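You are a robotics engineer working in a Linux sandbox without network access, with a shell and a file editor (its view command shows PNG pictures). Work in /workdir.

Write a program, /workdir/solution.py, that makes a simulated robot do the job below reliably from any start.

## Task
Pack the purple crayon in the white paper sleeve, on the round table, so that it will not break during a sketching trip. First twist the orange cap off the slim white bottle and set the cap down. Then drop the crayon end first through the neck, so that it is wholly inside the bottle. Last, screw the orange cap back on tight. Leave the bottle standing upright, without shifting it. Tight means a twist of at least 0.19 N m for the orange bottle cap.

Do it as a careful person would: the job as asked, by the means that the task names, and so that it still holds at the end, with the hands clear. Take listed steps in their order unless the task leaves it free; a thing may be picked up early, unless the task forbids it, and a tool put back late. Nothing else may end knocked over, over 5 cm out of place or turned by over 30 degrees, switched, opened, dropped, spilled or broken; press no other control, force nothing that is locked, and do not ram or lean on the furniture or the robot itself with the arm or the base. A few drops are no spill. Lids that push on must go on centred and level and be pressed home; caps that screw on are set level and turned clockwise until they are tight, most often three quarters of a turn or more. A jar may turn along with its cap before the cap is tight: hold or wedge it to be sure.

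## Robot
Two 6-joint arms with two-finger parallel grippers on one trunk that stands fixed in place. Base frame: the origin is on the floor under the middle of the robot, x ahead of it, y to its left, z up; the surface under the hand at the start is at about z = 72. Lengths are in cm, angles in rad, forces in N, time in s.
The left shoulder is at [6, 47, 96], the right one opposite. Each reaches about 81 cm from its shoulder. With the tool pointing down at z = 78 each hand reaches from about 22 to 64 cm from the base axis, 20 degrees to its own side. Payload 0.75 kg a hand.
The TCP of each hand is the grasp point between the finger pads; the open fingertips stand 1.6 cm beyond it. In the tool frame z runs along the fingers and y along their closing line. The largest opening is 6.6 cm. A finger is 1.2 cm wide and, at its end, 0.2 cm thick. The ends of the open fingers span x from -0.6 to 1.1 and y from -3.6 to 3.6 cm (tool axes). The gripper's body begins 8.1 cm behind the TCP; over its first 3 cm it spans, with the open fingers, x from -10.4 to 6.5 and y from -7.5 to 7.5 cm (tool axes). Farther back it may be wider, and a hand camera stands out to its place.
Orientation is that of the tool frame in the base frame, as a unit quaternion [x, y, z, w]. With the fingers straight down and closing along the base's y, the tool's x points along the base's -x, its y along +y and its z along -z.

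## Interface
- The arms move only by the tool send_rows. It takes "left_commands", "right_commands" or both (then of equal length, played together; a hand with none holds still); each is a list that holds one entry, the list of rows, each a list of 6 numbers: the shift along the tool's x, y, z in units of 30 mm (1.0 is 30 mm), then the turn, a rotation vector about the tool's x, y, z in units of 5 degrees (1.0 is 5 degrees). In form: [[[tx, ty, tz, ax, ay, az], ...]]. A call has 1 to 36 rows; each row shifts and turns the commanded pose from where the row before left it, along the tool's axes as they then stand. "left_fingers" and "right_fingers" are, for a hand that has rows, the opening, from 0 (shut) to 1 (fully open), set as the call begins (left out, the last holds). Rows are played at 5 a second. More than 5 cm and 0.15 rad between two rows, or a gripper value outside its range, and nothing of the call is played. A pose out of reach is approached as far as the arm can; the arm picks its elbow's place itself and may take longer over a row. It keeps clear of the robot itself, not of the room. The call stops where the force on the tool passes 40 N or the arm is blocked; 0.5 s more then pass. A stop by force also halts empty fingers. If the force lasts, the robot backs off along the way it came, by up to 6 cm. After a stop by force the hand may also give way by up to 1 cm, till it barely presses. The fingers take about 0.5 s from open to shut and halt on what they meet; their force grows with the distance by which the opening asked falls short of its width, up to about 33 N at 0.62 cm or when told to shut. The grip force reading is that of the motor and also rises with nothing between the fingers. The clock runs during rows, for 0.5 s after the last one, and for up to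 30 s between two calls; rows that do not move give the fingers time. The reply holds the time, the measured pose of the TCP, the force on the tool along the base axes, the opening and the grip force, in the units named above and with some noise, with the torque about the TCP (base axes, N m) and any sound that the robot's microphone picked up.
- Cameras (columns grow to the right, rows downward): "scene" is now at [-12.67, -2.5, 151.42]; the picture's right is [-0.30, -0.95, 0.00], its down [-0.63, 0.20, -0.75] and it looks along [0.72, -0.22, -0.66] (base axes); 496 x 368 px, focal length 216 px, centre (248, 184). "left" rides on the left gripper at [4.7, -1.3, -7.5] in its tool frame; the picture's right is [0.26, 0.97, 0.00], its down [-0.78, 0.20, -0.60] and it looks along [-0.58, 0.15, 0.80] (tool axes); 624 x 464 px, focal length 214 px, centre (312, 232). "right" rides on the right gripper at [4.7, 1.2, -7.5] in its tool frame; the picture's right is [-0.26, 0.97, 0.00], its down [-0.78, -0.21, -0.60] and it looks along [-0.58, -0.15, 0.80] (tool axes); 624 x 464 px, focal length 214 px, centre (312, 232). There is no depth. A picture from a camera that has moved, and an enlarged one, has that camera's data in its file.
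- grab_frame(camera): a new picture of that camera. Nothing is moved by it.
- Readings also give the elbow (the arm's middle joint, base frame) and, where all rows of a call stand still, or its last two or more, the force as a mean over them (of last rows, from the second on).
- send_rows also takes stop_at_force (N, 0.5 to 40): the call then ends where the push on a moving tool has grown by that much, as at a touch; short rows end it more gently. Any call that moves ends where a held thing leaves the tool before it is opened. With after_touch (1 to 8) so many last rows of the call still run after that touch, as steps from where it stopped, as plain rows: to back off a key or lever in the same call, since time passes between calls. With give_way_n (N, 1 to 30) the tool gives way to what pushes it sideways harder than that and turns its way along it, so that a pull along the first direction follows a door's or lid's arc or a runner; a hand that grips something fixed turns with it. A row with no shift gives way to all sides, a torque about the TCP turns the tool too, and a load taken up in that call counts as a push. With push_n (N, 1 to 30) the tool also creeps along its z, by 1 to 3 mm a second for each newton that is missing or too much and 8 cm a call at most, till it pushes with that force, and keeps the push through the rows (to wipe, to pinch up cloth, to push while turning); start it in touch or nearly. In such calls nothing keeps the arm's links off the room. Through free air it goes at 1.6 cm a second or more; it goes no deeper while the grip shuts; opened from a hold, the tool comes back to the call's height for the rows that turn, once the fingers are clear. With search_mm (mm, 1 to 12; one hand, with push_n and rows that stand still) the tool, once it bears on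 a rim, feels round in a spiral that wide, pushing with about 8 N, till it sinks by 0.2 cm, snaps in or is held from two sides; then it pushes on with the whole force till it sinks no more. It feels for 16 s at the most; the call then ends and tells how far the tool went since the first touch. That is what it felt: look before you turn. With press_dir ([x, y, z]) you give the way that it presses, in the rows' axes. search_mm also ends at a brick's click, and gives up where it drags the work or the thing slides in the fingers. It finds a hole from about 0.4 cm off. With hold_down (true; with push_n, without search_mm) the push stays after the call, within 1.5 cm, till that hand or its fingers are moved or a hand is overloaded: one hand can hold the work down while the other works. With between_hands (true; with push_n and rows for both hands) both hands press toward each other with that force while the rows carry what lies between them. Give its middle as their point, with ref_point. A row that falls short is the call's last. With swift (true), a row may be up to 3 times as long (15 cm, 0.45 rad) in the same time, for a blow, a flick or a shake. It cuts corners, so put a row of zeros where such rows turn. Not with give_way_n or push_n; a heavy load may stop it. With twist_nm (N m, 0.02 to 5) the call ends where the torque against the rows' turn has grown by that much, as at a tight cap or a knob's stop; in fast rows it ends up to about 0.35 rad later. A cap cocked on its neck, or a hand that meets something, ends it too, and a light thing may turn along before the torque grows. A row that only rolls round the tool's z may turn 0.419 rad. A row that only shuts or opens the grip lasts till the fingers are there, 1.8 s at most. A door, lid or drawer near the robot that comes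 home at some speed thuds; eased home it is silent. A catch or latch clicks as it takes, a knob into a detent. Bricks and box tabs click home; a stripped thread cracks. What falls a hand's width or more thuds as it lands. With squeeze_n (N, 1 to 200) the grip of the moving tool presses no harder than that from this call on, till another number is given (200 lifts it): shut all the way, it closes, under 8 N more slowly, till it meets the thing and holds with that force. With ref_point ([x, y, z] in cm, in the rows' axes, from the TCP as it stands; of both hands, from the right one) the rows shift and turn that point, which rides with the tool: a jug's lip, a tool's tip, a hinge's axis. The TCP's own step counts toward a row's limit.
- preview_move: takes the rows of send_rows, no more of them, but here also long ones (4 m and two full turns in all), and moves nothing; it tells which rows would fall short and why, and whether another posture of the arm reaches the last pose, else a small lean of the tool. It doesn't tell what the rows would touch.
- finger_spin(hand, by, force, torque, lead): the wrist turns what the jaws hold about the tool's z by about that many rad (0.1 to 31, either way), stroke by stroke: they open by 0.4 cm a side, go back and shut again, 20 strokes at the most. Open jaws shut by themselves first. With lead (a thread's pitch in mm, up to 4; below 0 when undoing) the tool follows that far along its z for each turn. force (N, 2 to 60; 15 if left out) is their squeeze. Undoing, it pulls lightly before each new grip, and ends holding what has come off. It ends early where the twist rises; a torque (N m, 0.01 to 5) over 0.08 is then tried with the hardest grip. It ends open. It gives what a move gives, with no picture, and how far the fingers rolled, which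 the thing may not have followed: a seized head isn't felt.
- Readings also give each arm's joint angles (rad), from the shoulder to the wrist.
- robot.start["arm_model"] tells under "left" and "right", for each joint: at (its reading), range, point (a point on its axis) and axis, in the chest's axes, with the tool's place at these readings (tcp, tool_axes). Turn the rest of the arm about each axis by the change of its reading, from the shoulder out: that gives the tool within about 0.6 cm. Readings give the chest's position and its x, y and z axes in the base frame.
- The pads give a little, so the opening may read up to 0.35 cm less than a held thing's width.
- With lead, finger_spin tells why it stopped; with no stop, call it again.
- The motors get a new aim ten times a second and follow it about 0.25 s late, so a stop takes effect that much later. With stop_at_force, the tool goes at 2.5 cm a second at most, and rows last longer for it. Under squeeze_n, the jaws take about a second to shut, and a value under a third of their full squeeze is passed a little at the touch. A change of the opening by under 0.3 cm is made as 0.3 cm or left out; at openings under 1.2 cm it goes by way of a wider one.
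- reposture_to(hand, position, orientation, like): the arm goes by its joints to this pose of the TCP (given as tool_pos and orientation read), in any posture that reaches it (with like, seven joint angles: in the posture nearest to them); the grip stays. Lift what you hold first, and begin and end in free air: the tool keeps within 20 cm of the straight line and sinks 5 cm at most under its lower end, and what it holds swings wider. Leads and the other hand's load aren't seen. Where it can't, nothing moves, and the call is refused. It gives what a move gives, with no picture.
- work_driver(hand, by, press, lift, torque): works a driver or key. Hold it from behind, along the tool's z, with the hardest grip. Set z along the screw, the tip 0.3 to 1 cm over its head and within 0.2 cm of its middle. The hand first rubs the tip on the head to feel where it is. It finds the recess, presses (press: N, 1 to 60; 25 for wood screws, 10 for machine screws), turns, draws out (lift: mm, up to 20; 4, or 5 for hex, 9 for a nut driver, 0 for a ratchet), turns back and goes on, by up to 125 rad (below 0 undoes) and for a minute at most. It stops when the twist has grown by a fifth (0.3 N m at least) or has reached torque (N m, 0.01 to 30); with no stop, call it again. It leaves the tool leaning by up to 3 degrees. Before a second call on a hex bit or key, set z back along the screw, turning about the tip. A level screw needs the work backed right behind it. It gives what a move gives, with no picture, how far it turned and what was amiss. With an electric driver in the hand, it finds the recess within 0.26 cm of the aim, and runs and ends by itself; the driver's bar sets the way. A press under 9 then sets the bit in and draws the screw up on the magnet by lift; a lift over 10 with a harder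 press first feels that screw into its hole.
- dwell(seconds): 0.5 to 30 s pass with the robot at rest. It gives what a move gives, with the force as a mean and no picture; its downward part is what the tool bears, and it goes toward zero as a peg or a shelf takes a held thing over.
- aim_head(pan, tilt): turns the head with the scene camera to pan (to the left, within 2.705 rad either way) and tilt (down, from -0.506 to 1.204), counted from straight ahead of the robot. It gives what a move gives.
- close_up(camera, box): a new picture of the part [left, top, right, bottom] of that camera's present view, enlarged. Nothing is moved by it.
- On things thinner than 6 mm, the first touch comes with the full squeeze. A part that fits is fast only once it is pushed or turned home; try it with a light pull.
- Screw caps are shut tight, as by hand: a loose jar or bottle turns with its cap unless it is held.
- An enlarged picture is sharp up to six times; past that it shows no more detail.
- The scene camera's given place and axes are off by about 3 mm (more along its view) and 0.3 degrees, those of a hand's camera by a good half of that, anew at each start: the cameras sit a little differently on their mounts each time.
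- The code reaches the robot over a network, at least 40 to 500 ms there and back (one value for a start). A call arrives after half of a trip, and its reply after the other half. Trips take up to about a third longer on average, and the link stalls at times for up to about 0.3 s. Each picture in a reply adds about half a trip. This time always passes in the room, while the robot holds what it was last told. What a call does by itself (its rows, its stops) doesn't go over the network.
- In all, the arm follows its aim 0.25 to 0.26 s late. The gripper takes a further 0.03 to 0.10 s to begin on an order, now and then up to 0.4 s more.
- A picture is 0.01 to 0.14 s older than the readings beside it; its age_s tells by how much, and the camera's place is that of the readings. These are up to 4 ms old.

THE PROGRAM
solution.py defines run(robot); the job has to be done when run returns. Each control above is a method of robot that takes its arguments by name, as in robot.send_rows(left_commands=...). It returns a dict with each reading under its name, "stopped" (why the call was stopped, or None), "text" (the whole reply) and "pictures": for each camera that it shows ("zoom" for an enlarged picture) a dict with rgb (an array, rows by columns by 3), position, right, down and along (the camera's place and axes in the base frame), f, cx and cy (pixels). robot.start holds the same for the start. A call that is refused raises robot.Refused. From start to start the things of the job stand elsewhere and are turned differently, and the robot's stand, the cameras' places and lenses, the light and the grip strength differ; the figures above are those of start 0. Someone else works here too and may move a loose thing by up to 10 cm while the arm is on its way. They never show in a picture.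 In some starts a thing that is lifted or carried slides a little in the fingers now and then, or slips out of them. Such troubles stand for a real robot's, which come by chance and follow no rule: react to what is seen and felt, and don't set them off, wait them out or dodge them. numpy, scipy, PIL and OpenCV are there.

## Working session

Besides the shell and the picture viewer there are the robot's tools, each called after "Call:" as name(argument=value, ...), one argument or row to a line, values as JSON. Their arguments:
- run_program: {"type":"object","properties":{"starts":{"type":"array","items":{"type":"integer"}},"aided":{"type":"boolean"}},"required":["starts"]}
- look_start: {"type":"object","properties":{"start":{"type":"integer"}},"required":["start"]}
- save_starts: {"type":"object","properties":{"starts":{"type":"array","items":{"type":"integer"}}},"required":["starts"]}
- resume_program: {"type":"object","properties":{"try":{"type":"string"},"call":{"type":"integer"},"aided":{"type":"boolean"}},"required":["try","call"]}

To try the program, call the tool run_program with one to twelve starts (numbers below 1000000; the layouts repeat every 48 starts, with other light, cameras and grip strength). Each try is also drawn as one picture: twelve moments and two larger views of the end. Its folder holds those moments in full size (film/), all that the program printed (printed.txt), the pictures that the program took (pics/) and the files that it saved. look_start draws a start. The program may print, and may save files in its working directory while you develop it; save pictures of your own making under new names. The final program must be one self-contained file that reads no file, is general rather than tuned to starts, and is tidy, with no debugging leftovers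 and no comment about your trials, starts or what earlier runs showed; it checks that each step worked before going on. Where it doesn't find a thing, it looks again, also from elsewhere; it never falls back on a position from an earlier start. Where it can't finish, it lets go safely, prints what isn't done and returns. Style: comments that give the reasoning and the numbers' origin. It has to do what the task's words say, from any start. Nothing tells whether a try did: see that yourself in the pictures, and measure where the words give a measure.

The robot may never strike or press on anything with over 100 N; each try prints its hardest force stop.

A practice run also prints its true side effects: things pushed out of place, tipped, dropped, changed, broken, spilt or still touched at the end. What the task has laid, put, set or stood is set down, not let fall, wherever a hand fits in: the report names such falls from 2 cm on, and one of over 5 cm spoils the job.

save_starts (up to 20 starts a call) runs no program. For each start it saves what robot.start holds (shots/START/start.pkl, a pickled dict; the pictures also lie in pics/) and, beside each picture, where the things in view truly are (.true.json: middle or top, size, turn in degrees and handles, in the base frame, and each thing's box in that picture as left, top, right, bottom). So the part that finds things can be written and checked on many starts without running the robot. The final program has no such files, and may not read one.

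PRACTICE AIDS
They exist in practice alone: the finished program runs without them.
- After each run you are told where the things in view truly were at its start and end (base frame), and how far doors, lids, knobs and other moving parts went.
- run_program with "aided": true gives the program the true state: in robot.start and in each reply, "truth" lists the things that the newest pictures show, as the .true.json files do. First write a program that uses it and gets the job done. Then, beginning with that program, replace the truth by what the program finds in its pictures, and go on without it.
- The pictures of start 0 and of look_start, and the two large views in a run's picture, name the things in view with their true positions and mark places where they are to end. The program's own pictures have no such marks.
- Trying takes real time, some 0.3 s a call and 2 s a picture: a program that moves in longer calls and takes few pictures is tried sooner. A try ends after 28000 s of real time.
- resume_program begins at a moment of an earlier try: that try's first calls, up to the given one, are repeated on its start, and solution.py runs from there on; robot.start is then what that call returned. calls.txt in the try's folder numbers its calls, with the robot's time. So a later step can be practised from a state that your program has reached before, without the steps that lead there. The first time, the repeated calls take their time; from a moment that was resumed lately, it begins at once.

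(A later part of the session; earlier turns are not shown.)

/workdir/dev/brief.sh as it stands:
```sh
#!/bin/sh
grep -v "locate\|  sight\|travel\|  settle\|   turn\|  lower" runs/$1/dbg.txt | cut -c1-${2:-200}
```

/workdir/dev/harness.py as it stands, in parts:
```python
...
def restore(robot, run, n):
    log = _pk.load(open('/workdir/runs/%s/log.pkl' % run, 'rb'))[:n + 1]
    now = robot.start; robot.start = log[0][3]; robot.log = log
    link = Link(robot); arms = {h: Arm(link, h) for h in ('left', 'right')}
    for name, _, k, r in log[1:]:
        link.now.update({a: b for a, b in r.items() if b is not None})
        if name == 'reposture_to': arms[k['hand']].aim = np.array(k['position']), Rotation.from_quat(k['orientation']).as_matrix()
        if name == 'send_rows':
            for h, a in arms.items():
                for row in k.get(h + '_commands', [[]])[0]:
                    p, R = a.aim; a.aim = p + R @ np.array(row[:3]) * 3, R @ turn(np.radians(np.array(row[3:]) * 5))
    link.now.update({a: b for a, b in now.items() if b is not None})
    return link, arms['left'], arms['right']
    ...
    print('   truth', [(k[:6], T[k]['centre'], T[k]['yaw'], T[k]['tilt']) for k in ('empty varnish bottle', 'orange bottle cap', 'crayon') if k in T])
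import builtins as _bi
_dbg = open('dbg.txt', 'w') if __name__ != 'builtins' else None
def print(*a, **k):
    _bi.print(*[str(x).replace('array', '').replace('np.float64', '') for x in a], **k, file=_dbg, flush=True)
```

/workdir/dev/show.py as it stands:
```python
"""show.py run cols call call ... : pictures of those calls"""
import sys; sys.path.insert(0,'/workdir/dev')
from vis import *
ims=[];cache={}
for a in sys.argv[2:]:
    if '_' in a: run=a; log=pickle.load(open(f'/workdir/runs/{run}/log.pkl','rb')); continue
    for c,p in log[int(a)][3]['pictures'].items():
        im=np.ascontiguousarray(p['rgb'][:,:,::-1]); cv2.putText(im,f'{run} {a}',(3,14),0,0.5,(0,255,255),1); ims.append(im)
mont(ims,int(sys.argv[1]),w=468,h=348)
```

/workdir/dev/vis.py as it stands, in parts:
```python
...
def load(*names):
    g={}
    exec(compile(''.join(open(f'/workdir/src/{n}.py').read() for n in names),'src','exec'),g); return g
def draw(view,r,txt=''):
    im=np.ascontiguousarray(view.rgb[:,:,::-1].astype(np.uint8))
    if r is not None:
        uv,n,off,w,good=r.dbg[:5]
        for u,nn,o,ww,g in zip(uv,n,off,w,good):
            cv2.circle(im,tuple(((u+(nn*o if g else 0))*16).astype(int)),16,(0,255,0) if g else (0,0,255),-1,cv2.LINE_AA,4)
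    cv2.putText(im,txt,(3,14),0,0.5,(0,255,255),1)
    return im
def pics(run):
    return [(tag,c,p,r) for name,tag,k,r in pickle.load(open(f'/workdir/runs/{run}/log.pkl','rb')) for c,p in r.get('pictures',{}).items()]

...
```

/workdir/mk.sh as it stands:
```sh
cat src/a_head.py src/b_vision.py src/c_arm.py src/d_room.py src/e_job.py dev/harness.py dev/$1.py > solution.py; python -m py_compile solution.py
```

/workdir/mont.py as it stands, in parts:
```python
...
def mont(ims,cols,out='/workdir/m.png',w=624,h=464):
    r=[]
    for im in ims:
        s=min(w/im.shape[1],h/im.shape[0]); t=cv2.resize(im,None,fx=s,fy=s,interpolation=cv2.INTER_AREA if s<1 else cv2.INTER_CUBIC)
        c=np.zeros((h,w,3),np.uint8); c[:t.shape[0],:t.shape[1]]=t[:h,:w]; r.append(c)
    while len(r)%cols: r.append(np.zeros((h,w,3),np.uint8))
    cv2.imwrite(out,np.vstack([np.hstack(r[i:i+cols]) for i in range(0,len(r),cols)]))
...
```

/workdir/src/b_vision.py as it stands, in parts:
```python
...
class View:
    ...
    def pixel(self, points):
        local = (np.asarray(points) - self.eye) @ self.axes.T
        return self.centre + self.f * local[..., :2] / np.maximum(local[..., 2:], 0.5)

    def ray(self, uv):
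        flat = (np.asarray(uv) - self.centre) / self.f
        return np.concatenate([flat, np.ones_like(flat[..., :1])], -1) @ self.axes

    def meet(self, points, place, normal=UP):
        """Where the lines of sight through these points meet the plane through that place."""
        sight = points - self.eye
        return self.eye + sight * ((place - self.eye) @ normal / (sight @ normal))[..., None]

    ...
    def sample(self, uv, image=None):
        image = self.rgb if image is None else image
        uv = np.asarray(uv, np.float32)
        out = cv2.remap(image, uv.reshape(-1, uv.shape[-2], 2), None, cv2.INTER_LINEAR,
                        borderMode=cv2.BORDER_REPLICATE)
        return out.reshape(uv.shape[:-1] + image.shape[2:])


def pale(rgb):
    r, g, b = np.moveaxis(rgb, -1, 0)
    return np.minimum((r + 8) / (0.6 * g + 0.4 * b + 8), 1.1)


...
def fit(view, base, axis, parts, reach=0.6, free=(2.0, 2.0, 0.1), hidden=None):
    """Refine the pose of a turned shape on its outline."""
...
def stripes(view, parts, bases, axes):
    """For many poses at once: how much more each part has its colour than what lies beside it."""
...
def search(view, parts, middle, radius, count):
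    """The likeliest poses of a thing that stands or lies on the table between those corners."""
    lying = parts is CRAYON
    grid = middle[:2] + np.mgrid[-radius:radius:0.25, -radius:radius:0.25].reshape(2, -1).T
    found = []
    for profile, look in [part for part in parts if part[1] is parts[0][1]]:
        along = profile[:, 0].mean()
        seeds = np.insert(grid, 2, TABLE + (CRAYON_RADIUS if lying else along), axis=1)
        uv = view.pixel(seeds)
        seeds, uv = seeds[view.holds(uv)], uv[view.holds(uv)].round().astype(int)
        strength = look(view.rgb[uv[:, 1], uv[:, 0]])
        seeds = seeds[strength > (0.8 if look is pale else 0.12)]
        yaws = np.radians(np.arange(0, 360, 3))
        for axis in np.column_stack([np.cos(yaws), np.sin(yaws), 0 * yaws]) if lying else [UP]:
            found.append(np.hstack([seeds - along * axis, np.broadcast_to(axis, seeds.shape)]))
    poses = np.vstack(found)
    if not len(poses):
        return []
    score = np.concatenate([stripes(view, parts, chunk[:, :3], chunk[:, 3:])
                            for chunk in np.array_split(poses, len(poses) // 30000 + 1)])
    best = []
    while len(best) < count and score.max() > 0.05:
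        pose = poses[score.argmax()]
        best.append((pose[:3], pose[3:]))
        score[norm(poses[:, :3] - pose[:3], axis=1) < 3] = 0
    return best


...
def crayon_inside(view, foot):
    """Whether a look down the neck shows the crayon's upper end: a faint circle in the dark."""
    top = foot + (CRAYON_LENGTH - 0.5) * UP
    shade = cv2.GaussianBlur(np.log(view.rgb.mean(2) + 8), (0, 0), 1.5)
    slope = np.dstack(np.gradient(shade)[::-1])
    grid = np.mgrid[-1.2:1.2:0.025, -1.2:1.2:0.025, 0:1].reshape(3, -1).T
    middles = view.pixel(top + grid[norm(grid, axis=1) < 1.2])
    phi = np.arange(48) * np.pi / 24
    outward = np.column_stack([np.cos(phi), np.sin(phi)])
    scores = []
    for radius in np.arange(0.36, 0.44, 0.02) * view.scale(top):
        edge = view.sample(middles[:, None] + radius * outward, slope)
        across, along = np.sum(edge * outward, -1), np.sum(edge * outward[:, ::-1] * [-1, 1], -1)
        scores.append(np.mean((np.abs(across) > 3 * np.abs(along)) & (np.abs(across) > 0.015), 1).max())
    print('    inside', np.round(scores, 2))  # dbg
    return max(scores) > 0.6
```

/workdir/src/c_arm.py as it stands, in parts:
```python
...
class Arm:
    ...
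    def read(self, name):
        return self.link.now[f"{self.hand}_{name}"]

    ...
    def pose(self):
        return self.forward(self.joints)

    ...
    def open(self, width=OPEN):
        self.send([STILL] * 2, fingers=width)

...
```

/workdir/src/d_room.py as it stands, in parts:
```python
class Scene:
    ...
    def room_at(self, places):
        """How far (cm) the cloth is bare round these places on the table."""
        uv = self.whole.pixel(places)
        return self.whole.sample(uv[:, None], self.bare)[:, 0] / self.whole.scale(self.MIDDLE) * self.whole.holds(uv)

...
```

```bash
cd /workdir && python - <<'E'
import re
s=open('src/b_vision.py').read()
old=s[s.index("        uv = np.asarray(uv, np.float32)\n        out = cv2.remap"):s.index("def pale(rgb)")]
new='''        count = uv.size // 2
        sheet = np.resize(np.float32(uv), (count // 1024 + 1, 1024, 2))   # remap takes neither very long nor empty maps
        out = cv2.remap(image, sheet, None, cv2.INTER_LINEAR, borderMode=cv2.BORDER_REPLICATE)
        return out.reshape(-1, *image.shape[2:])[:count].reshape(uv.shape[:-1] + image.shape[2:])


'''
s=s.replace(old,new)
s=s.replace('''    score = np.concatenate([stripes(view, parts, chunk[:, :3], chunk[:, 3:])
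                            for chunk in np.array_split(poses, len(poses) // 30000 + 1)])
''','''    score = stripes(view, parts, poses[:, :3], poses[:, 3:])
''')
open('src/b_vision.py','w').write(s)
s=open('src/d_room.py').read()
s=s.replace("self.whole.sample(uv[:, None], self.bare)[:, 0]","self.whole.sample(uv, self.bare)")
open('src/d_room.py','w').write(s)
E
for r in runs/024_start*; do echo $r; grep -E "inside|watch|held|^[a-z_]+:" $r/dbg.txt; done; python - <<'E'
import pickle,glob
for r in sorted(glob.glob('/workdir/runs/024_start*/log.pkl')):
    log=pickle.load(open(r,'rb'))
    print(r,len(log),[ (i,l[2].get('camera')) for i,l in enumerate(log) if l[0]=='close_up' and l[2]['camera']!='scene'][-6:])
E
```

```text
runs/024_start0
    inside [0.5  0.44 0.46 0.48 0.5 ]
  watch (([ 0.17,  0.12, -0.1 ]), ([1. , 0.7]))
runs/024_start11
    inside [0.27 0.29 0.25 0.27 0.31]
  watch (([-0.16, -0.13, -0.37]), ([1.  , 0.72]))
runs/024_start2
    inside [0.38 0.48 0.4  0.42 0.4 ]
  watch (([0.24, 0.25, 0.1 ]), ([1.  , 0.71]))
runs/024_start5
    inside [0.29 0.31 0.29 0.29 0.31]
  watch (([-0.08,  0.02, -0.26]), ([0.92, 0.86]))
runs/024_start7
    inside [0.38 0.4  0.4  0.38 0.35]
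  watch (([ 0.04, -0.05, -0.11]), ([1.  , 0.92]))
runs/024_start9
    inside [0.4  0.38 0.38 0.42 0.4 ]
pack: the crayon is not where it was
    inside [0.38 0.4  0.38 0.4  0.42]
  watch (([0.17, 0.07, 0.14]), ([0.35, 0.93]))
/workdir/runs/024_start0/log.pkl 132 [(69, 'right'), (71, 'right'), (110, 'right'), (117, 'left'), (119, 'left'), (131, 'right')]
/workdir/runs/024_start11/log.pkl 118 [(49, 'right'), (51, 'right'), (93, 'right'), (100, 'left'), (102, 'left'), (117, 'right')]
/workdir/runs/024_start2/log.pkl 135 [(72, 'right'), (74, 'right'), (112, 'right'), (121, 'left'), (123, 'left'), (134, 'right')]
/workdir/runs/024_start5/log.pkl 115 [(49, 'right'), (51, 'right'), (92, 'right'), (99, 'left'), (101, 'left'), (114, 'right')]
/workdir/runs/024_start7/log.pkl 136 [(69, 'right'), (71, 'right'), (111, 'right'), (118, 'right'), (120, 'right'), (135, 'left')]
/workdir/runs/024_start9/log.pkl 131 [(97, 'left'), (99, 'left'), (108, 'right'), (115, 'left'), (117, 'left'), (130, 'right')]
```

```bash
cd /workdir && python dev/show.py 3 024_start0 110 131 024_start11 93 117 024_start2 112 134 024_start5 92 114 024_start7 111 135 024_start9 108 130; sh dev/brief.sh 024_start9 220 | tail -30; cat runs/024_start9/printed.txt | tail -20
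```

```text
#46 hold left t 55.6 pos [ 39.54 -16.35  81.78] F [-7.5, 15.6, 7.8] M [0.46, 0.18, -0.04] w 2.57 32.4 q [1.108, 1.068, 0.0, 1.239, -0.058, -0.613, 0.017]
   truth [('empty ', [39.1, -15.6, 79.7], 94.0, 1), ('orange', [39.1, -15.5, 86.8], 94.0, 1), ('crayon', [31.5, 7.2, 72.4], -150.0, 0)]
  see 2 (([1.1 , 1.12, 0.37]), ([-3.7, -3.2, -0.2]), ([0.65, 0.38]))
  see 2 (([-1.05, -1.13, -0.09]), ([3.6, 4.1, 0.2]), ([0.81, 0.32]))
#54 cap right t 66.5 pos [ 39.52 -16.    87.51] F [-1.8, -1.1, 0.5] M [0.12, -0.37, 0.01] w 2.96 33.3 q [0.764, 0.471, 0.0, 1.531, -0.03, 1.171, 2.794]
   truth [('empty ', [39.1, -15.7, 79.8], 94.0, 1), ('orange', [39.0, -15.6, 86.9], 94.0, 1), ('crayon', [31.5, 7.2, 72.4], -150.0, 0)]
#59 broke right t 73.3 pos [ 39.42 -16.03  87.28] F [-8.5, -7.1, -0.5] M [0.35, -0.4, -0.04] w 2.96 32.5 q [0.766, 0.471, 0.0, 1.539, -0.026, 1.162, 2.199]
   truth [('empty ', [38.9, -15.7, 79.5], 94.0, 1), ('orange', [38.9, -15.6, 86.7], 128.0, 1), ('crayon', [31.5, 7.2, 72.4], -150.0, 0)]
#65 undone right t 88.9 pos [ 39.52 -16.05  87.74] F [-2.0, -1.8, 0.7] M [0.11, 0.04, -0.1] w 2.96 33.1 q [0.766, 0.469, 0.0, 1.527, -0.03, 1.183, -2.793]
   truth [('empty ', [39.0, -15.7, 79.5], 95.0, 1), ('orange', [39.0, -15.6, 87.0], -146.0, 1), ('crayon', [31.5, 7.2, 72.4], -150.0, 0)]
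#67 lifted right t 91.0 pos [ 39.48 -16.08  88.66] F [-3.7, -3.7, -4.2] M [0.28, -0.14, 0.0] w 2.96 33.2 q [0.766, 0.459, 0.0, 1.51, -0.03, 1.213, -2.794]
#67  left t 91.0 pos [ 39.48 -16.48  81.63] F [-0.2, 1.6, 1.5] M [0.13, 0.05, 0.03] w 2.57 32.8 q [1.11, 1.077, 0.0, 1.23, -0.059, -0.62, 0.019]
   truth [('empty ', [39.0, -15.7, 79.5], 95.0, 1), ('orange', [39.0, -15.6, 88.0], -146.0, 1), ('crayon', [31.5, 7.2, 72.4], -150.0, 0)]
    sink [-0.   -0.11  0.58] [-6.6, -4.4, 10.0]
   truth [('empty ', [39.0, -15.7, 79.5], 95.0, 0), ('orange', [45.2, -29.4, 73.2], -165.0, 0), ('crayon', [31.5, 7.2, 72.4], -150.0, 0)]
== done take the cap off
    inside [0.4  0.38 0.38 0.42 0.4 ]
grasp left 0.125 22 1 16.053693556057034
pack: the crayon is not where it was
    inside [0.38 0.4  0.38 0.4  0.42]
grasp left 0.125 22 1 8.85818181981055
    sink [ 0.09 -0.15  0.3 ] [6.4, -8.7, 0.3]
    sink [ 0.01 -0.1   0.4 ] [4.8, -5.3, 2.3]
    sink [ 0.07 -0.15  0.81] [-1.6, 3.2, 6.1]
#123 crayon left t 165.1 pos [36.5   0.11 73.22] F [-0.1, 1.2, 5.5] M [0.28, 0.43, -0.1] w 0.66 19.1 q [0.885, 1.07, 0.0, 0.944, 0.347, 1.21, 1.255]
   truth [('empty ', [39.0, -15.7, 79.5], 95.0, 0), ('orange', [45.2, -29.4, 73.2], -165.0, 0), ('crayon', [34.9, -0.2, 72.4], -149.0, 150)]
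  watch (([0.17, 0.07, 0.14]), ([0.35, 0.93]))
  File "solution.py", line 1345, in attempt
    step()
    ~~~~^^
  File "solution.py", line 1304, in pack
    self.watch(watcher, arm)
    ~~~~~~~~~~^^^^^^^^^^^^^^
  File "solution.py", line 1267, in watch
    ends = locate_held(view, ends, place, axes[:, 1], lambda view, points:
                       arm.hides(view, points) | watcher.hides(view, points) | (points[:, 2] < mouth[2] + 0.3))
  File "solution.py", line 317, in locate_held
    best = np.argmax(stripes(view, CRAYON, bases, axes) - 0.01 * change)
                     ~~~~~~~^^^^^^^^^^^^^^^^^^^^^^^^^^^
  File "solution.py", line 260, in stripes
    half = [np.minimum(view.sample(view.pixel(middle), image), view.sample(view.pixel(middle + 0.5 * k * out), image))
                       ~~~~~~~~~~~^^^^^^^^^^^^^^^^^^^^^^^^^^^
  File "solution.py", line 96, in sample
    out = cv2.remap(image, uv.reshape(-1, uv.shape[-2], 2), None, cv2.INTER_LINEAR,
                    borderMode=cv2.BORDER_REPLICATE)
cv2.error: OpenCV(4.12.0) /io/opencv/modules/imgproc/src/imgwarp.cpp:1713: error: (-215:Assertion failed) dst.cols < SHRT_MAX && dst.rows < SHRT_MAX && src.cols < SHRT_MAX && src.rows < SHRT_MAX in function 'remap'
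```

View /workdir/m.png

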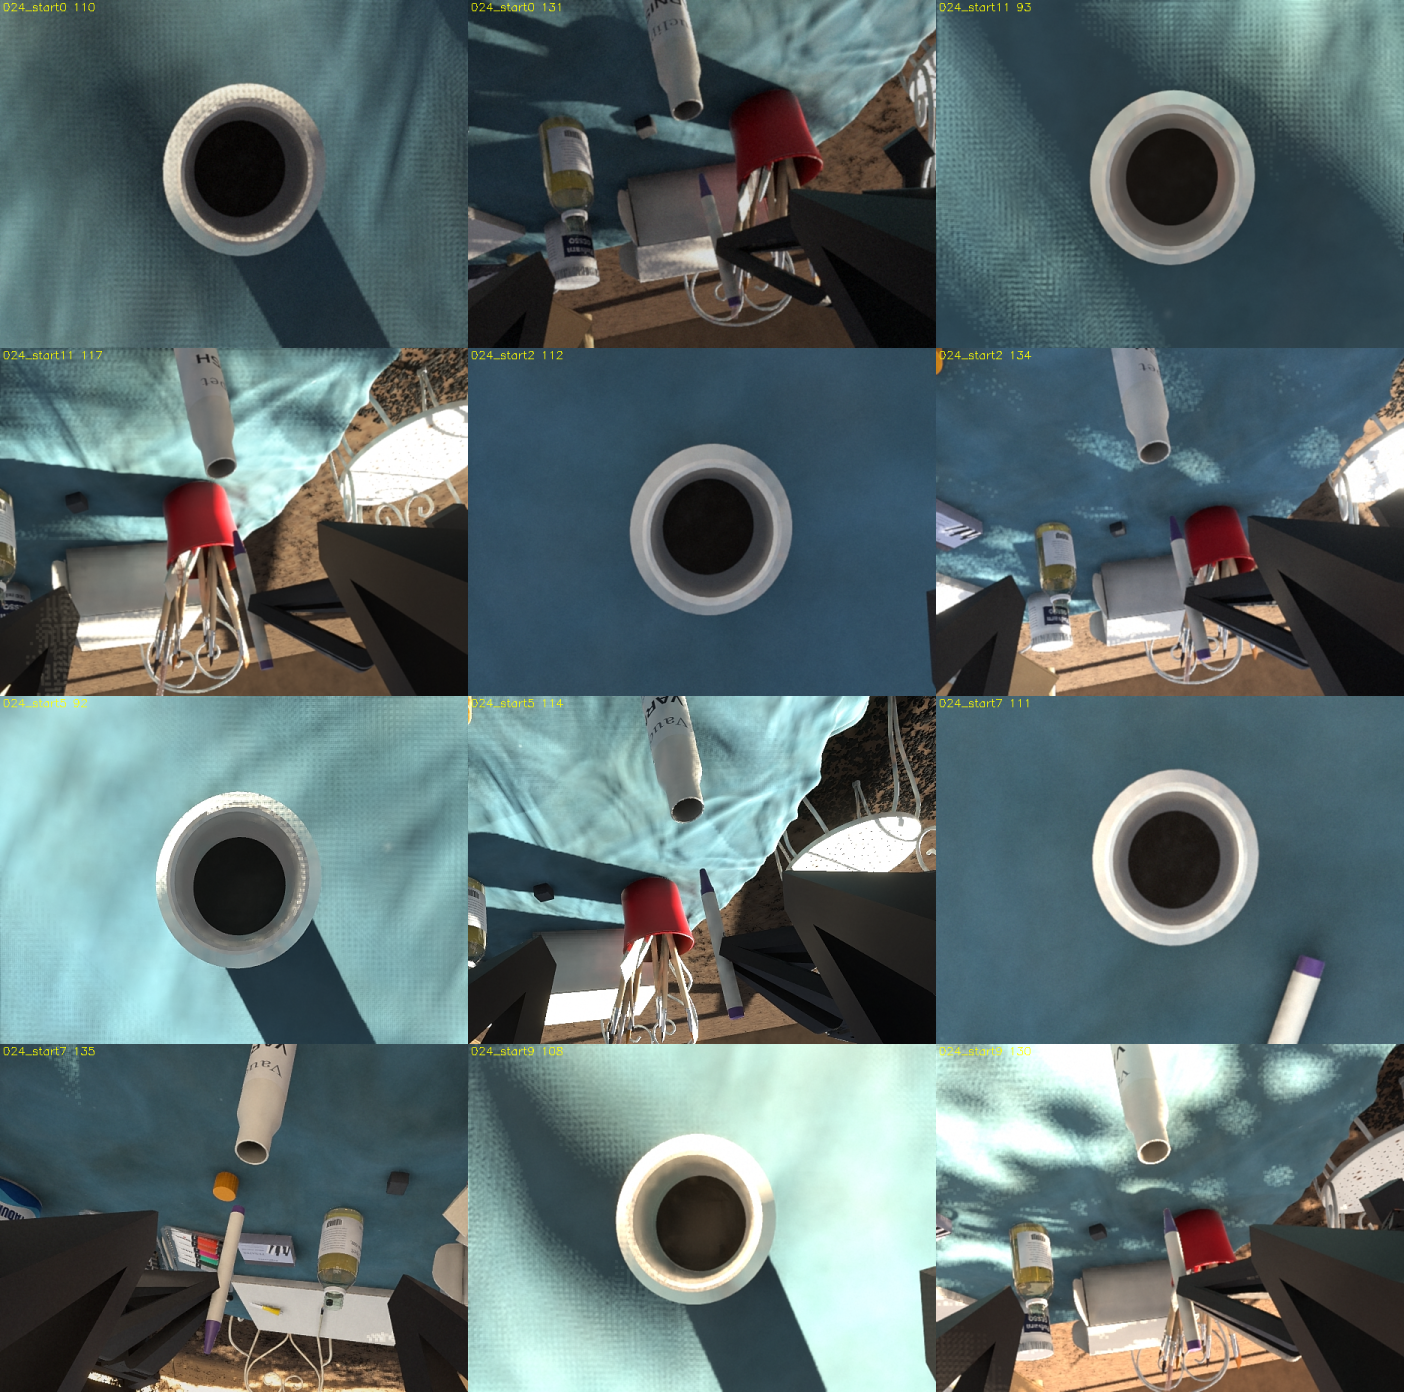

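```bash
cd /workdir && cat > dev/rerun.py <<'E'
"""Run the present source against a logged try (replies come back in order)."""
import sys; sys.path.insert(0,'/workdir/dev')
from vis import *
class End(BaseException): pass
class Fake:
    class Refused(Exception): pass
    def __init__(s,run):
        s.all=pickle.load(open(f'/workdir/runs/{run}/log.pkl','rb')); s.start=s.all[0][3]; s.log=s.all[:1]; s.notes=[]
    def __getattr__(s,name):
        def g(**k):
            if len(s.log)>=len(s.all): raise End('log ends')
            e=s.all[len(s.log)]
            if e[0]!=name:
                if name=='reposture_to': raise s.Refused('x')
                raise End(f'diverges at {len(s.log)}: {name} vs {e[0]}')
            s.log.append(e); return e[3]
        return g
def program(quiet=True):
    src=''.join(open(f'/workdir/src/{n}.py').read() for n in 'a_head b_vision c_arm d_room e_job'.split())
    h=open('/workdir/dev/harness.py').read(); h=h[:h.index('import builtins')]
    g={}; exec(compile(src+h,'src','exec'),g)
    if quiet: g['print']=lambda *a,**k: None
    return g
def rerun(run,g):
    rb=Fake(run)
    try: g['run'](rb)
    except End as e: return str(e), rb
    return 'finished', rb
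E
cat > dev/an20.py <<'E'
from rerun import *
ims=[]
for run in sys.argv[1:]:
    g=program(); lh=g['locate_held']; fit=g['fit']; last={}
    def fit2(view,*a,**k):
        r=fit(view,*a,**k); last['r']=r; return r
    g['fit']=fit2
    def lh2(view,ends,place,across,hidden):
        out=lh(view,ends,place,across,hidden); r=last['r']
        im=draw(view,r,run)
        for e in view.pixel(ends): cv2.circle(im,tuple(e.astype(int)),4,(255,0,0),1)
        ims.append(im); print(run,r and r.share, None if out is None else (out-ends).round(2).tolist())
        return out
    g['locate_held']=lh2
    print(run,rerun(run,g)[0])
mont(ims,3,w=624,h=464)
E
cd dev && time python an20.py 024_start0 024_start11 024_start2 024_start5 024_start7 024_start9; cat ../mont.py; ls -la /workdir/m.png /workdir/dev/m.png
```

```text
024_start0 diverges at 130: close_up vs reposture_to
024_start11 diverges at 114: close_up vs reposture_to
024_start2 [1.   0.21 0.5 ] [[-0.02, 0.02, 0.07], [-0.06, 0.05, 0.2]]
024_start2 log ends
024_start5 diverges at 112: close_up vs reposture_to
024_start7 diverges at 132: close_up vs reposture_to
024_start9 [0.93 0.17 0.67] [[0.3, -0.23, -0.48], [0.11, -0.09, -0.44]]
024_start9 log ends
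import sys,cv2,numpy as np
def mont(ims,cols,out='/workdir/m.png',w=624,h=464):
    r=[]
    for im in ims:
        s=min(w/im.shape[1],h/im.shape[0]); t=cv2.resize(im,None,fx=s,fy=s,interpolation=cv2.INTER_AREA if s<1 else cv2.INTER_CUBIC)
        c=np.zeros((h,w,3),np.uint8); c[:t.shape[0],:t.shape[1]]=t[:h,:w]; r.append(c)
    while len(r)%cols: r.append(np.zeros((h,w,3),np.uint8))
    cv2.imwrite(out,np.vstack([np.hstack(r[i:i+cols]) for i in range(0,len(r),cols)]))
if __name__=='__main__':
    ims=[]
    for f in sys.argv[2:]:
        im=cv2.imread(f); cv2.putText(im,f.split('/')[-1],(3,14),0,0.5,(0,255,255),1); ims.append(im)
    mont(ims,int(sys.argv[1]))
-rw-r--r-- 1 agent agent 910969 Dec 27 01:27 /workdir/m.png
real	0m29.812s
user	0m30.978s
sys	0m0.698s
ls: cannot access '/workdir/dev/m.png': No such file or directory
```

```bash
cd /workdir/dev && python - <<'E'
s=open('rerun.py').read()
s=s.replace("            s.log.append(e); return e[3]","            if name=='reposture_to' and np.abs(np.subtract(k['like'],e[2]['like'])).max()>0.08: raise s.Refused('y')\n            s.log.append(e); return e[3]")
open('rerun.py','w').write(s)
E
time python an20.py 024_start0 024_start11 024_start2 024_start5 024_start7 024_start9
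```

```text
024_start0 [0.71 0.   0.83] [[-0.21, 0.12, -0.2], [0.1, -0.05, -0.11]]
024_start0 log ends
024_start11 [1.   0.   0.73] [[-0.06, 0.03, 0.14], [0.04, -0.02, 0.17]]
024_start11 log ends
024_start2 [1.   0.21 0.5 ] [[-0.02, 0.02, 0.07], [-0.06, 0.05, 0.2]]
024_start2 log ends
024_start5 [1.   0.22 0.91] [[-0.08, 0.09, 0.19], [0.02, -0.02, 0.17]]
024_start5 log ends
024_start7 [1.   0.65 0.88] [[0.01, 0.01, -0.24], [0.03, 0.06, -0.26]]
024_start7 log ends
024_start9 [0.93 0.17 0.67] [[0.3, -0.23, -0.48], [0.11, -0.09, -0.44]]
024_start9 log ends
real	0m28.722s
user	0m29.706s
sys	0m0.971s
```

View /workdir/m.png

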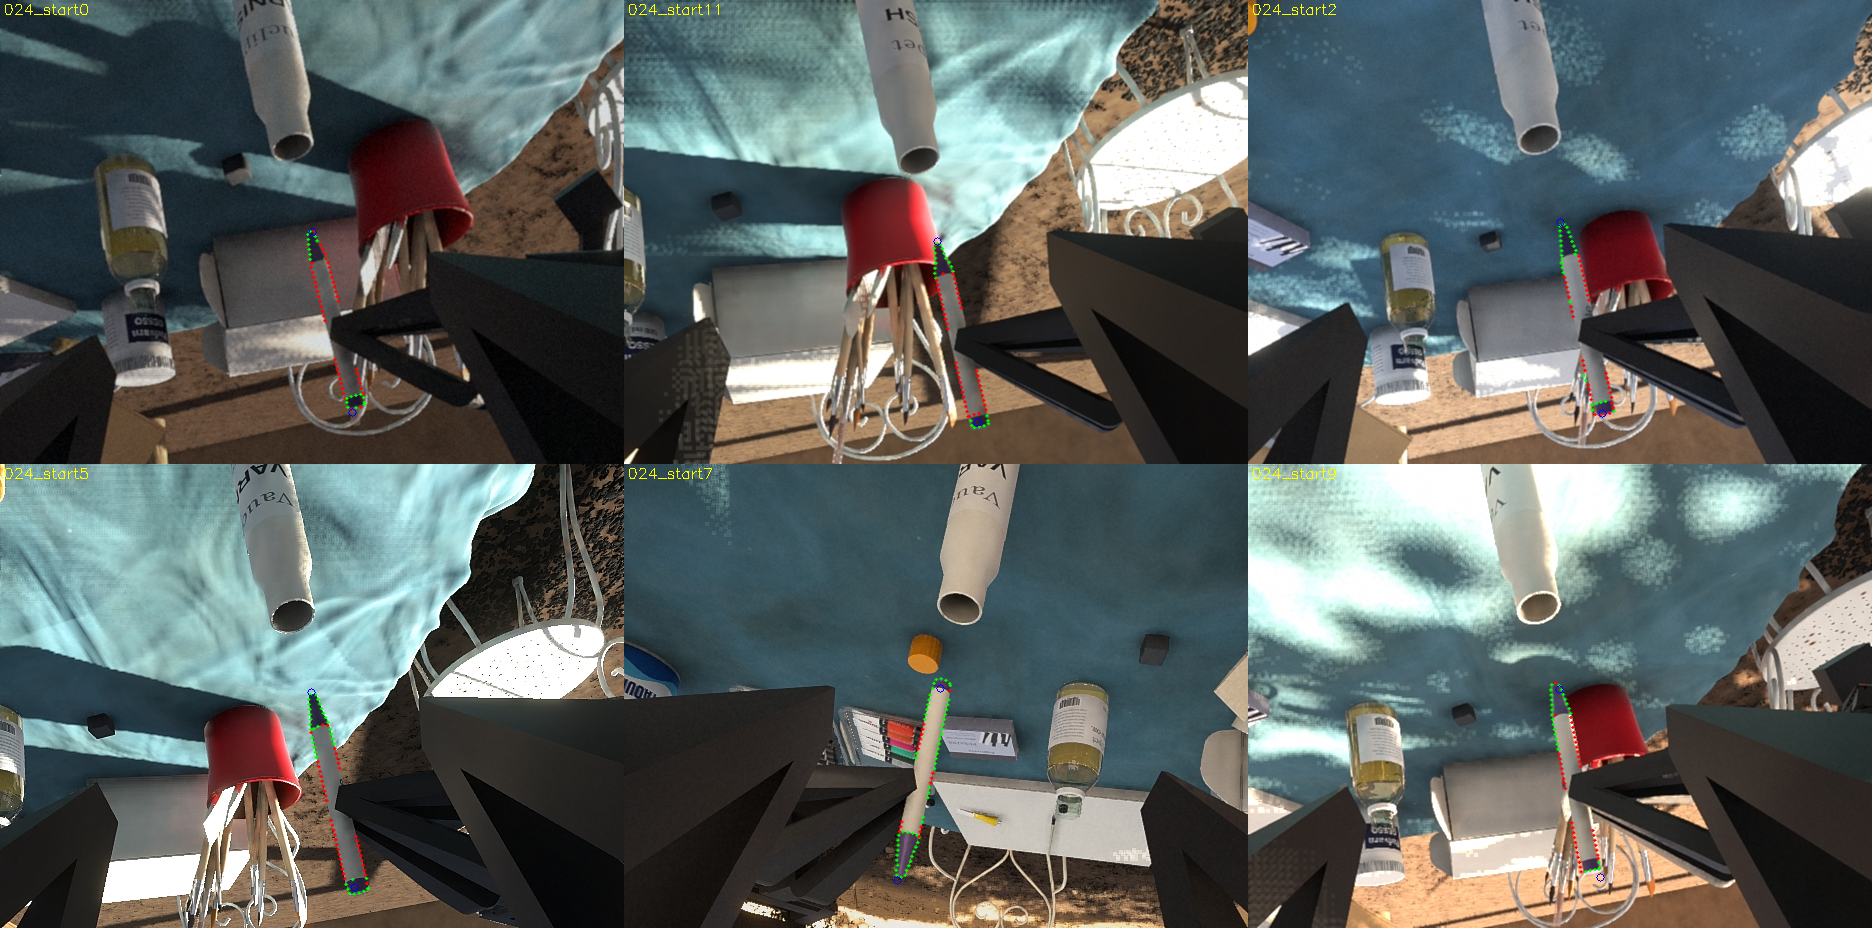

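```bash
cd /workdir && python - <<'E'
import pickle,cv2,numpy as np
from mont import mont
ims=[]
for run,n,(x,y) in [('024_start5',114,(335,340)),('024_start7',135,(295,320)),('024_start11',117,(335,345)),('024_start2',134,(335,330))]:
    log=pickle.load(open(f'runs/{run}/log.pkl','rb'))
    im=log[n][3]['pictures']['zoom']['rgb'][y-50:y+50,x-60:x+75,::-1]
    ims.append(np.uint8(255*(im/255)**0.6))
mont(ims,2)
E
```

```text
(no output)
```

View /workdir/m.png

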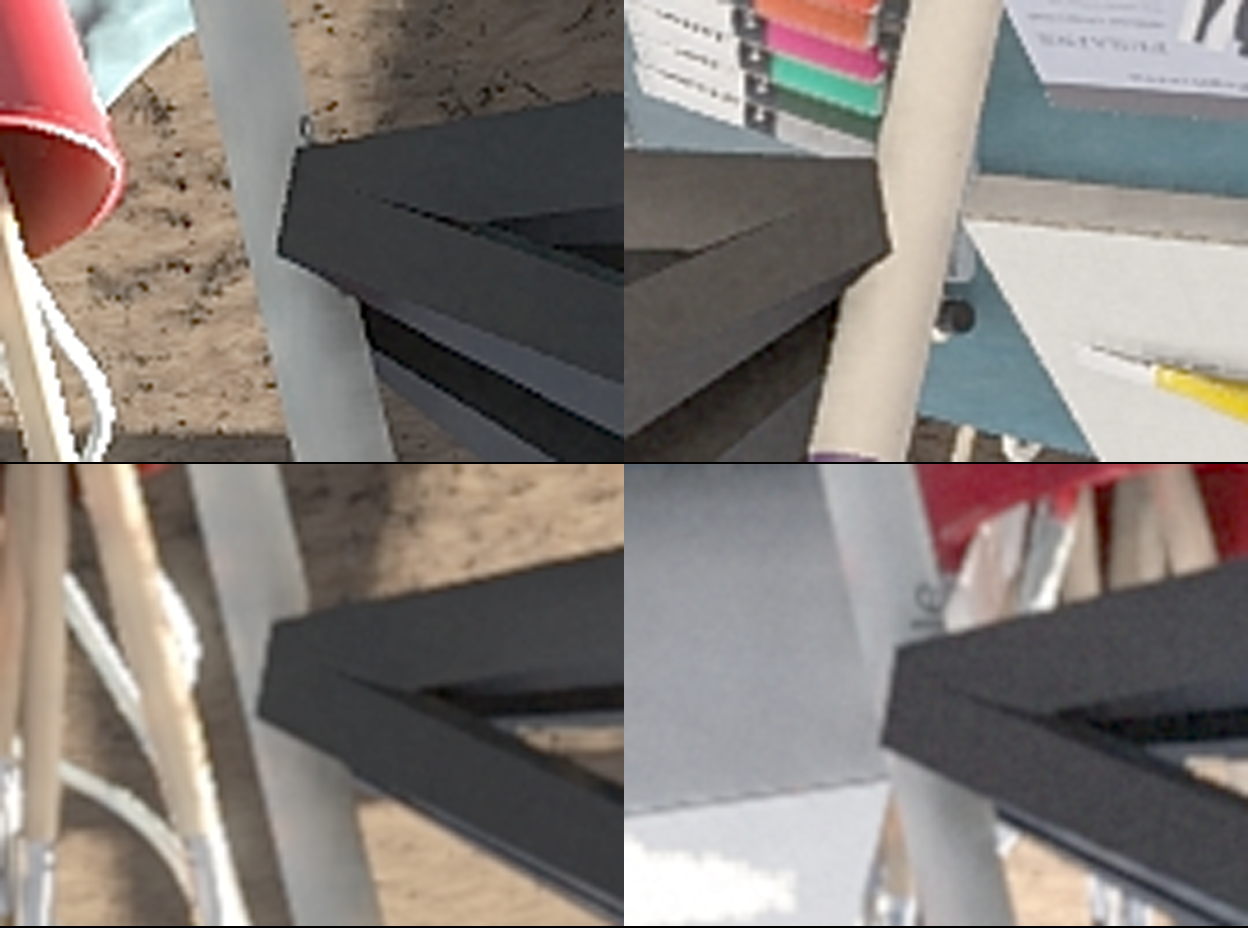

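```bash
cd /workdir && for s in 7 5 11 2 0; do echo == $s; grep -A14 "^grasp" runs/024_start$s/dbg.txt | grep -v "locate\|travel" | cut -c1-220; done
```

```text
== 7
grasp right 1.4583334 22 -1 4.217358439062529
    settle right [-0.01 -0.01  0.03] [ 0.1  -0.07 -0.16]
    settle right [-0.07  0.01  0.08] [-0.13 -0.08  0.35]
    sink [-0.08  0.07  0.15] [-6.4, -3.6, 1.8]
    sink [0.03 0.14 0.51] [-10.5, -8.6, 9.3]
#125 crayon right t 162.9 pos [ 41.68 -13.55  73.68] F [-8.5, -7.2, 3.9] M [0.15, -0.3, -0.17] w 0.65 22.4 q [0.693, 0.658, 0.0, 1.834, 0.508, 0.312, 2.527]
   truth [('empty ', [42.2, -4.6, 79.5], -57.0, 0), ('orange', [54.4, -25.6, 73.2], 35.0, 0), ('crayon', [42.0, -12.5, 72.4], -130.0, 0)]
   refused [ 0.7   0.26  1.94 -0.49  0.05  1.93] [ 0.71  0.05  2.05 -1.31 -0.39  1.14]
   refused [ 0.7   0.26  1.94 -0.49  0.05  1.93] [ 0.71  0.16  1.99 -0.9  -0.17  1.53]
  watch (([ 0.04, -0.05, -0.11]), ([1.  , 0.92]))
== 5
grasp left 1.1582031 22 1 16.688640914243344
    settle left [0.07 0.04 0.28] [ 0.04 -0.18  0.06]
    settle left [ 0.11 -0.05  0.29] [-0.15 -0.43 -0.06]
    sink [0.08 0.   0.43] [-7.6, 5.9, 3.0]
    sink [ 0.33 -0.15  0.83] [6.2, -3.8, 2.9]
#106 crayon left t 138.7 pos [49.77 10.78 73.71] F [-1.9, 1.1, 3.7] M [-0.06, -0.07, -0.01] w 0.72 11.8 q [0.627, 0.937, 0.0, 1.244, 0.386, 0.752, 1.649]
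   truth [('empty ', [36.3, -7.6, 79.5], 32.0, 0), ('orange', [47.1, -19.0, 73.2], 137.0, 0), ('crayon', [49.6, 8.6, 72.4], -103.0, 35)]
   refused [-0.63  0.79  1.24 -0.32  0.89 -1.74] [-1.23  0.25  1.76 -1.38 -0.38  1.28]
   refused [-0.93  0.52  1.5  -0.85  0.26 -0.23] [-1.23  0.25  1.76 -1.38 -0.38  1.28]
  watch (([-0.08,  0.02, -0.26]), ([0.92, 0.86]))
== 11
grasp left 0.36035156 22 1 9.19324634069106
    settle left [-0.   -0.05  0.05] [-0.15 -0.08 -0.2 ]
    settle left [-0.11  0.1  -0.06] [ 0.11  0.17 -0.02]
    sink [-0.03 -0.06  0.27] [-4.4, 4.1, 2.1]
    sink [ 0.04 -0.17  0.61] [-10.4, 11.5, 10.2]
#107 crayon left t 145.1 pos [40.49 10.08 73.65] F [-3.6, 4.3, 5.9] M [0.37, 0.16, 0.06] w 0.69 21.9 q [0.885, 0.712, 0.0, 1.737, -0.356, 0.332, -2.639]
   truth [('empty ', [42.4, -4.5, 79.5], -159.0, 0), ('orange', [49.1, -18.9, 73.2], -54.0, 0), ('crayon', [41.3, 8.9, 72.4], -36.0, 2)]
   refused [-1.02  0.43  1.7  -0.6   0.02  2.  ] [-1.16  0.52  1.56 -1.44 -0.55  1.21]
   refused [-1.02  0.43  1.7  -0.6   0.02  2.  ] [-1.09  0.48  1.63 -1.02 -0.26  1.6 ]
  watch (([-0.16, -0.13, -0.37]), ([1.  , 0.72]))
== 2
grasp left 0.125 22 1 11.391710517457616
    settle left [ 0.05 -0.25  0.05] [-0.27 -0.03  0.12]
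    settle left [-0.03  0.02  0.08] [0.03 0.03 0.04]
    sink [-0.01 -0.07  0.17] [6.1, -10.2, 0.2]
    sink [ 0.02 -0.07  0.57] [5.6, -10.1, 7.1]
#128 crayon left t 174.4 pos [35.97  8.6  73.53] F [5.9, -13.0, 6.4] M [0.41, 0.42, 0.17] w 0.71 17.8 q [1.004, 0.988, 0.0, 1.121, -0.274, 1.344, -0.667]
   truth [('empty ', [38.6, -18.5, 79.5], -175.0, 0), ('crayon', [36.4, 10.5, 72.5], 81.0, 38)]
  watch (([0.24, 0.25, 0.1 ]), ([1.  , 0.71]))
== 0
grasp left 0.125 22 1 8.90582998394282
    settle left [ 0.06 -0.06  0.46] [-0.2  -0.33  0.09]
    settle left [ 0.03 -0.1   0.18] [-0.15 -0.02 -0.  ]
    sink [ 0.12 -0.08  0.37] [3.8, -4.2, 0.5]
    sink [ 0.13 -0.17  0.79] [1.9, -4.3, 5.2]
#124 crayon left t 168.0 pos [37.76  0.85 73.76] F [1.3, -3.7, 3.2] M [0.35, 0.14, 0.17] w 0.73 10.4 q [1.082, 1.019, 0.0, 1.051, -0.407, 1.082, -1.4]
   truth [('empty ', [49.4, -11.7, 79.5], -52.0, 0), ('orange', [39.0, -25.1, 73.2], 66.0, 0), ('crayon', [39.5, 1.2, 72.4], 23.0, 36)]
   refused [-1.08  0.88  1.05  0.38  1.22  1.47] [-1.08  0.64  1.12  1.14  0.62 -1.4 ]
  watch (([ 0.17,  0.12, -0.1 ]), ([1. , 0.7]))
```

```bash
cd /workdir/dev && cat > an21.py <<'E'
from rerun import *
for run in sys.argv[1:]:
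    g=program(); J=g['Job']; w=J.watch
    def depth(load):
        a,b=np.array(load); d=g['unit'](b-a); n=np.cross(d,[0,1,0]); n*=np.sign(n[2])
        return np.round([ (np.array([x,0,1.6])-a)@n for x in (-0.6,0.6)],2)
    def w2(self,watcher,arm):
        before=depth(arm.load); r=w(self,watcher,arm); print(run,before,depth(arm.load), 'view angle', g['angle'](watcher.pose[1][:,2]*[1,1,0],arm.pose[1][:,1]).round()); return r
    J.watch=w2
    rerun(run,g)
E
python an21.py 024_start0 024_start11 024_start2 024_start5 024_start7 024_start9
```

```text
024_start0 [ 0.44 -0.01] [0.57 0.07] view angle 22.0
024_start11 [0.55 0.08] [0.57 0.09] view angle 12.0
024_start2 [0.65 0.21] [0.69 0.26] view angle 10.0
024_start5 [0.51 0.05] [0.57 0.1 ] view angle 8.0
024_start7 [0.63 0.17] [0.59 0.13] view angle 151.0
024_start9 [0.81 0.36] [0.5  0.08] view angle 11.0
```

```bash
cd /workdir/dev && cat > an22.py <<'E'
from vis import *
g=load('a_head','b_vision')
ims=[]
for run,n in [('023_start0',182),('023_start1',121),('023_start3',137),('023_start6',145),('024_start0',110),('024_start2',112),('024_start9',108),('024_start7',111)]:
    log=pickle.load(open(f'/workdir/runs/{run}/log.pkl','rb')); r=log[n][3]
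    v=g['View'](r['pictures']['zoom']); T={t['name']:t for t in r['truth']}
    foot=np.array(T['empty varnish bottle']['centre'])*[1,1,0]+[0,0,72]
    # recentre on the dark hole
    d=cv2.GaussianBlur(v.rgb.mean(2),(0,0),12); y,x=np.unravel_index(d[80:-80,100:-100].argmin(),d[80:-80,100:-100].shape); y+=80;x+=100
    m=(v.rgb.mean(2)<d[y,x]+18); n_,lab=cv2.connectedComponents(cv2.morphologyEx(np.uint8(m),cv2.MORPH_OPEN,np.ones((5,5)))); yy,xx=np.nonzero(lab==lab[y,x]); x,y=xx.mean(),yy.mean()
    p=v.meet(v.eye+v.ray([x,y]),np.array([0,0,85.2])); foot=p*[1,1,0]+[0,0,72]
    print(run,v.f,v.eye-foot); g['crayon_inside'](v,foot)
    x,y=int(x),int(y); c=v.rgb[y-90:y+90,x-90:x+90,::-1]
    ims.append(np.uint8(np.clip(c*5,0,255)))
mont(ims,4,w=360,h=360)
E
python an22.py
```

```text
023_start0 1270.4 [ 0.114 -0.161 30.82 ]
    inside [0.98 1.   0.94 0.9  0.92]
023_start1 1270.4 [-1.103 -0.187 30.89 ]
    inside [0.85 0.98 1.   1.   0.75]
023_start3 1281.4 [-0.216 -1.039 31.46 ]
    inside [0.9  0.9  0.94 0.88 0.75]
023_start6 1281.4 [-0.368  0.661 30.52 ]
    inside [1.   1.   0.94 0.94 0.92]
024_start0 1281.4 [ 0.151 -0.148 31.06 ]
    inside [0.52 0.52 0.46 0.46 0.48]
024_start2 1281.4 [-0.22   0.026 31.03 ]
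    inside [0.42 0.42 0.4  0.42 0.42]
024_start9 1270.4 [ 0.055  0.361 30.87 ]
    inside [0.35 0.38 0.4  0.4  0.4 ]
024_start7 1281.4 [ 0.222 -0.161 31.01 ]
    inside [0.4  0.4  0.44 0.4  0.42]
```

View /workdir/m.png

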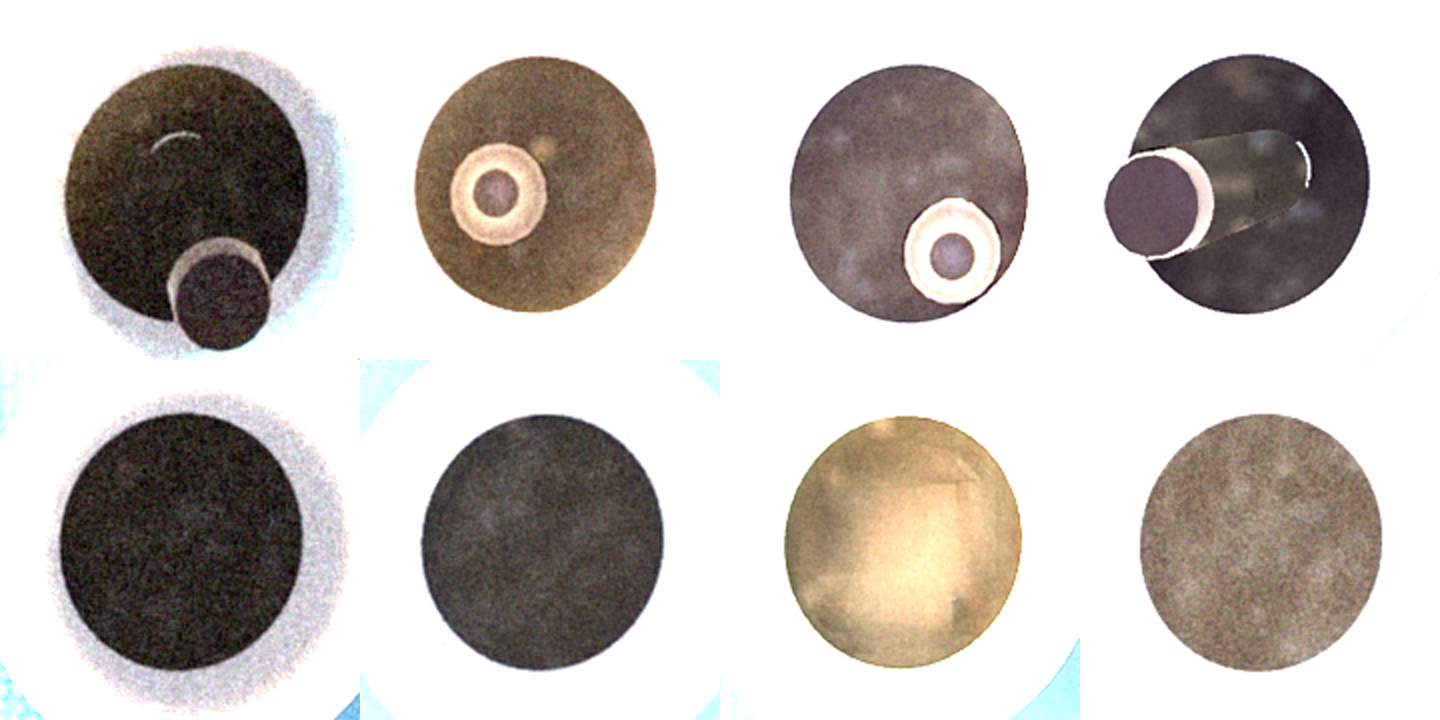

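```bash
cd /workdir && sed -i 's/return max(scores) > 0.6/return max(scores) > 0.7/' src/b_vision.py && sed -i '/self.prepare(); self.look_in()  # dbg/d' src/e_job.py && sh mk.sh full
```

```text
(no output)
```

Call:
run_program(
  starts=[0,9],
  aided=true,
)

```text
start 0: the program ran to its end; ended at 344 s after 246 calls; force stops 0; side effects: none; picture: runs/025_start0/film.png
truly, at the start (base frame, cm): empty varnish bottle middle [54.2, -12.2, 79.5], turned -52.0 degrees; crayon middle [39.4, 1.5, 72.4], turned 23.0 degrees; orange bottle cap middle [54.2, -12.2, 86.6], turned -52.0 degrees; white bottle cap middle [30.0, -40.0, 73.1], turned -135.0 degrees
truly, at the end (base frame, cm): empty varnish bottle middle [54.3, -12.0, 79.5], turned -61.0 degrees; crayon middle [54.4, -12.2, 77.0], turned 158.0 degrees; white bottle cap middle [30.0, -40.0, 73.1], turned -135.0 degrees; water tub middle [39.7, -59.0, 78.2], turned -153.0 degrees; orange bottle cap middle [54.3, -12.0, 86.6], turned 9.0 degrees; paint tube middle [54.6, -48.5, 72.7], turned 130.0 degrees
truly, parts that move: charcoal box tray slides from 0 (shut) to 82 (open) mm: 0 at the start, 0 to 0 on the way, 0 at the end

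start 9: the program ran to its end; ended at 609 s after 397 calls; force stops 0; side effects: none; picture: runs/025_start9/film.png
truly, at the start (base frame, cm): empty varnish bottle middle [39.0, -15.7, 79.5], turned 86.0 degrees; crayon middle [31.5, 7.2, 72.4], turned -150.0 degrees; orange bottle cap middle [39.0, -15.7, 86.6], turned 86.0 degrees; narrow white paintbrush middle [62.2, 11.1, 79.2], turned -157.0 degrees; black round paintbrush middle [67.0, 8.5, 84.4], turned -153.0 degrees; capped round paintbrush middle [68.4, 10.0, 85.7], turned -147.0 degrees
truly, at the end (base frame, cm): empty varnish bottle middle [39.3, -15.4, 79.5], turned 91.0 degrees; crayon middle [39.0, -15.3, 77.0], turned -44.0 degrees; white bottle cap middle [30.0, -40.0, 73.1], turned -135.0 degrees; orange bottle cap middle [38.7, -34.3, 73.2], turned -13.0 degrees; water tub middle [39.7, -59.0, 78.2], turned -153.0 degrees
```

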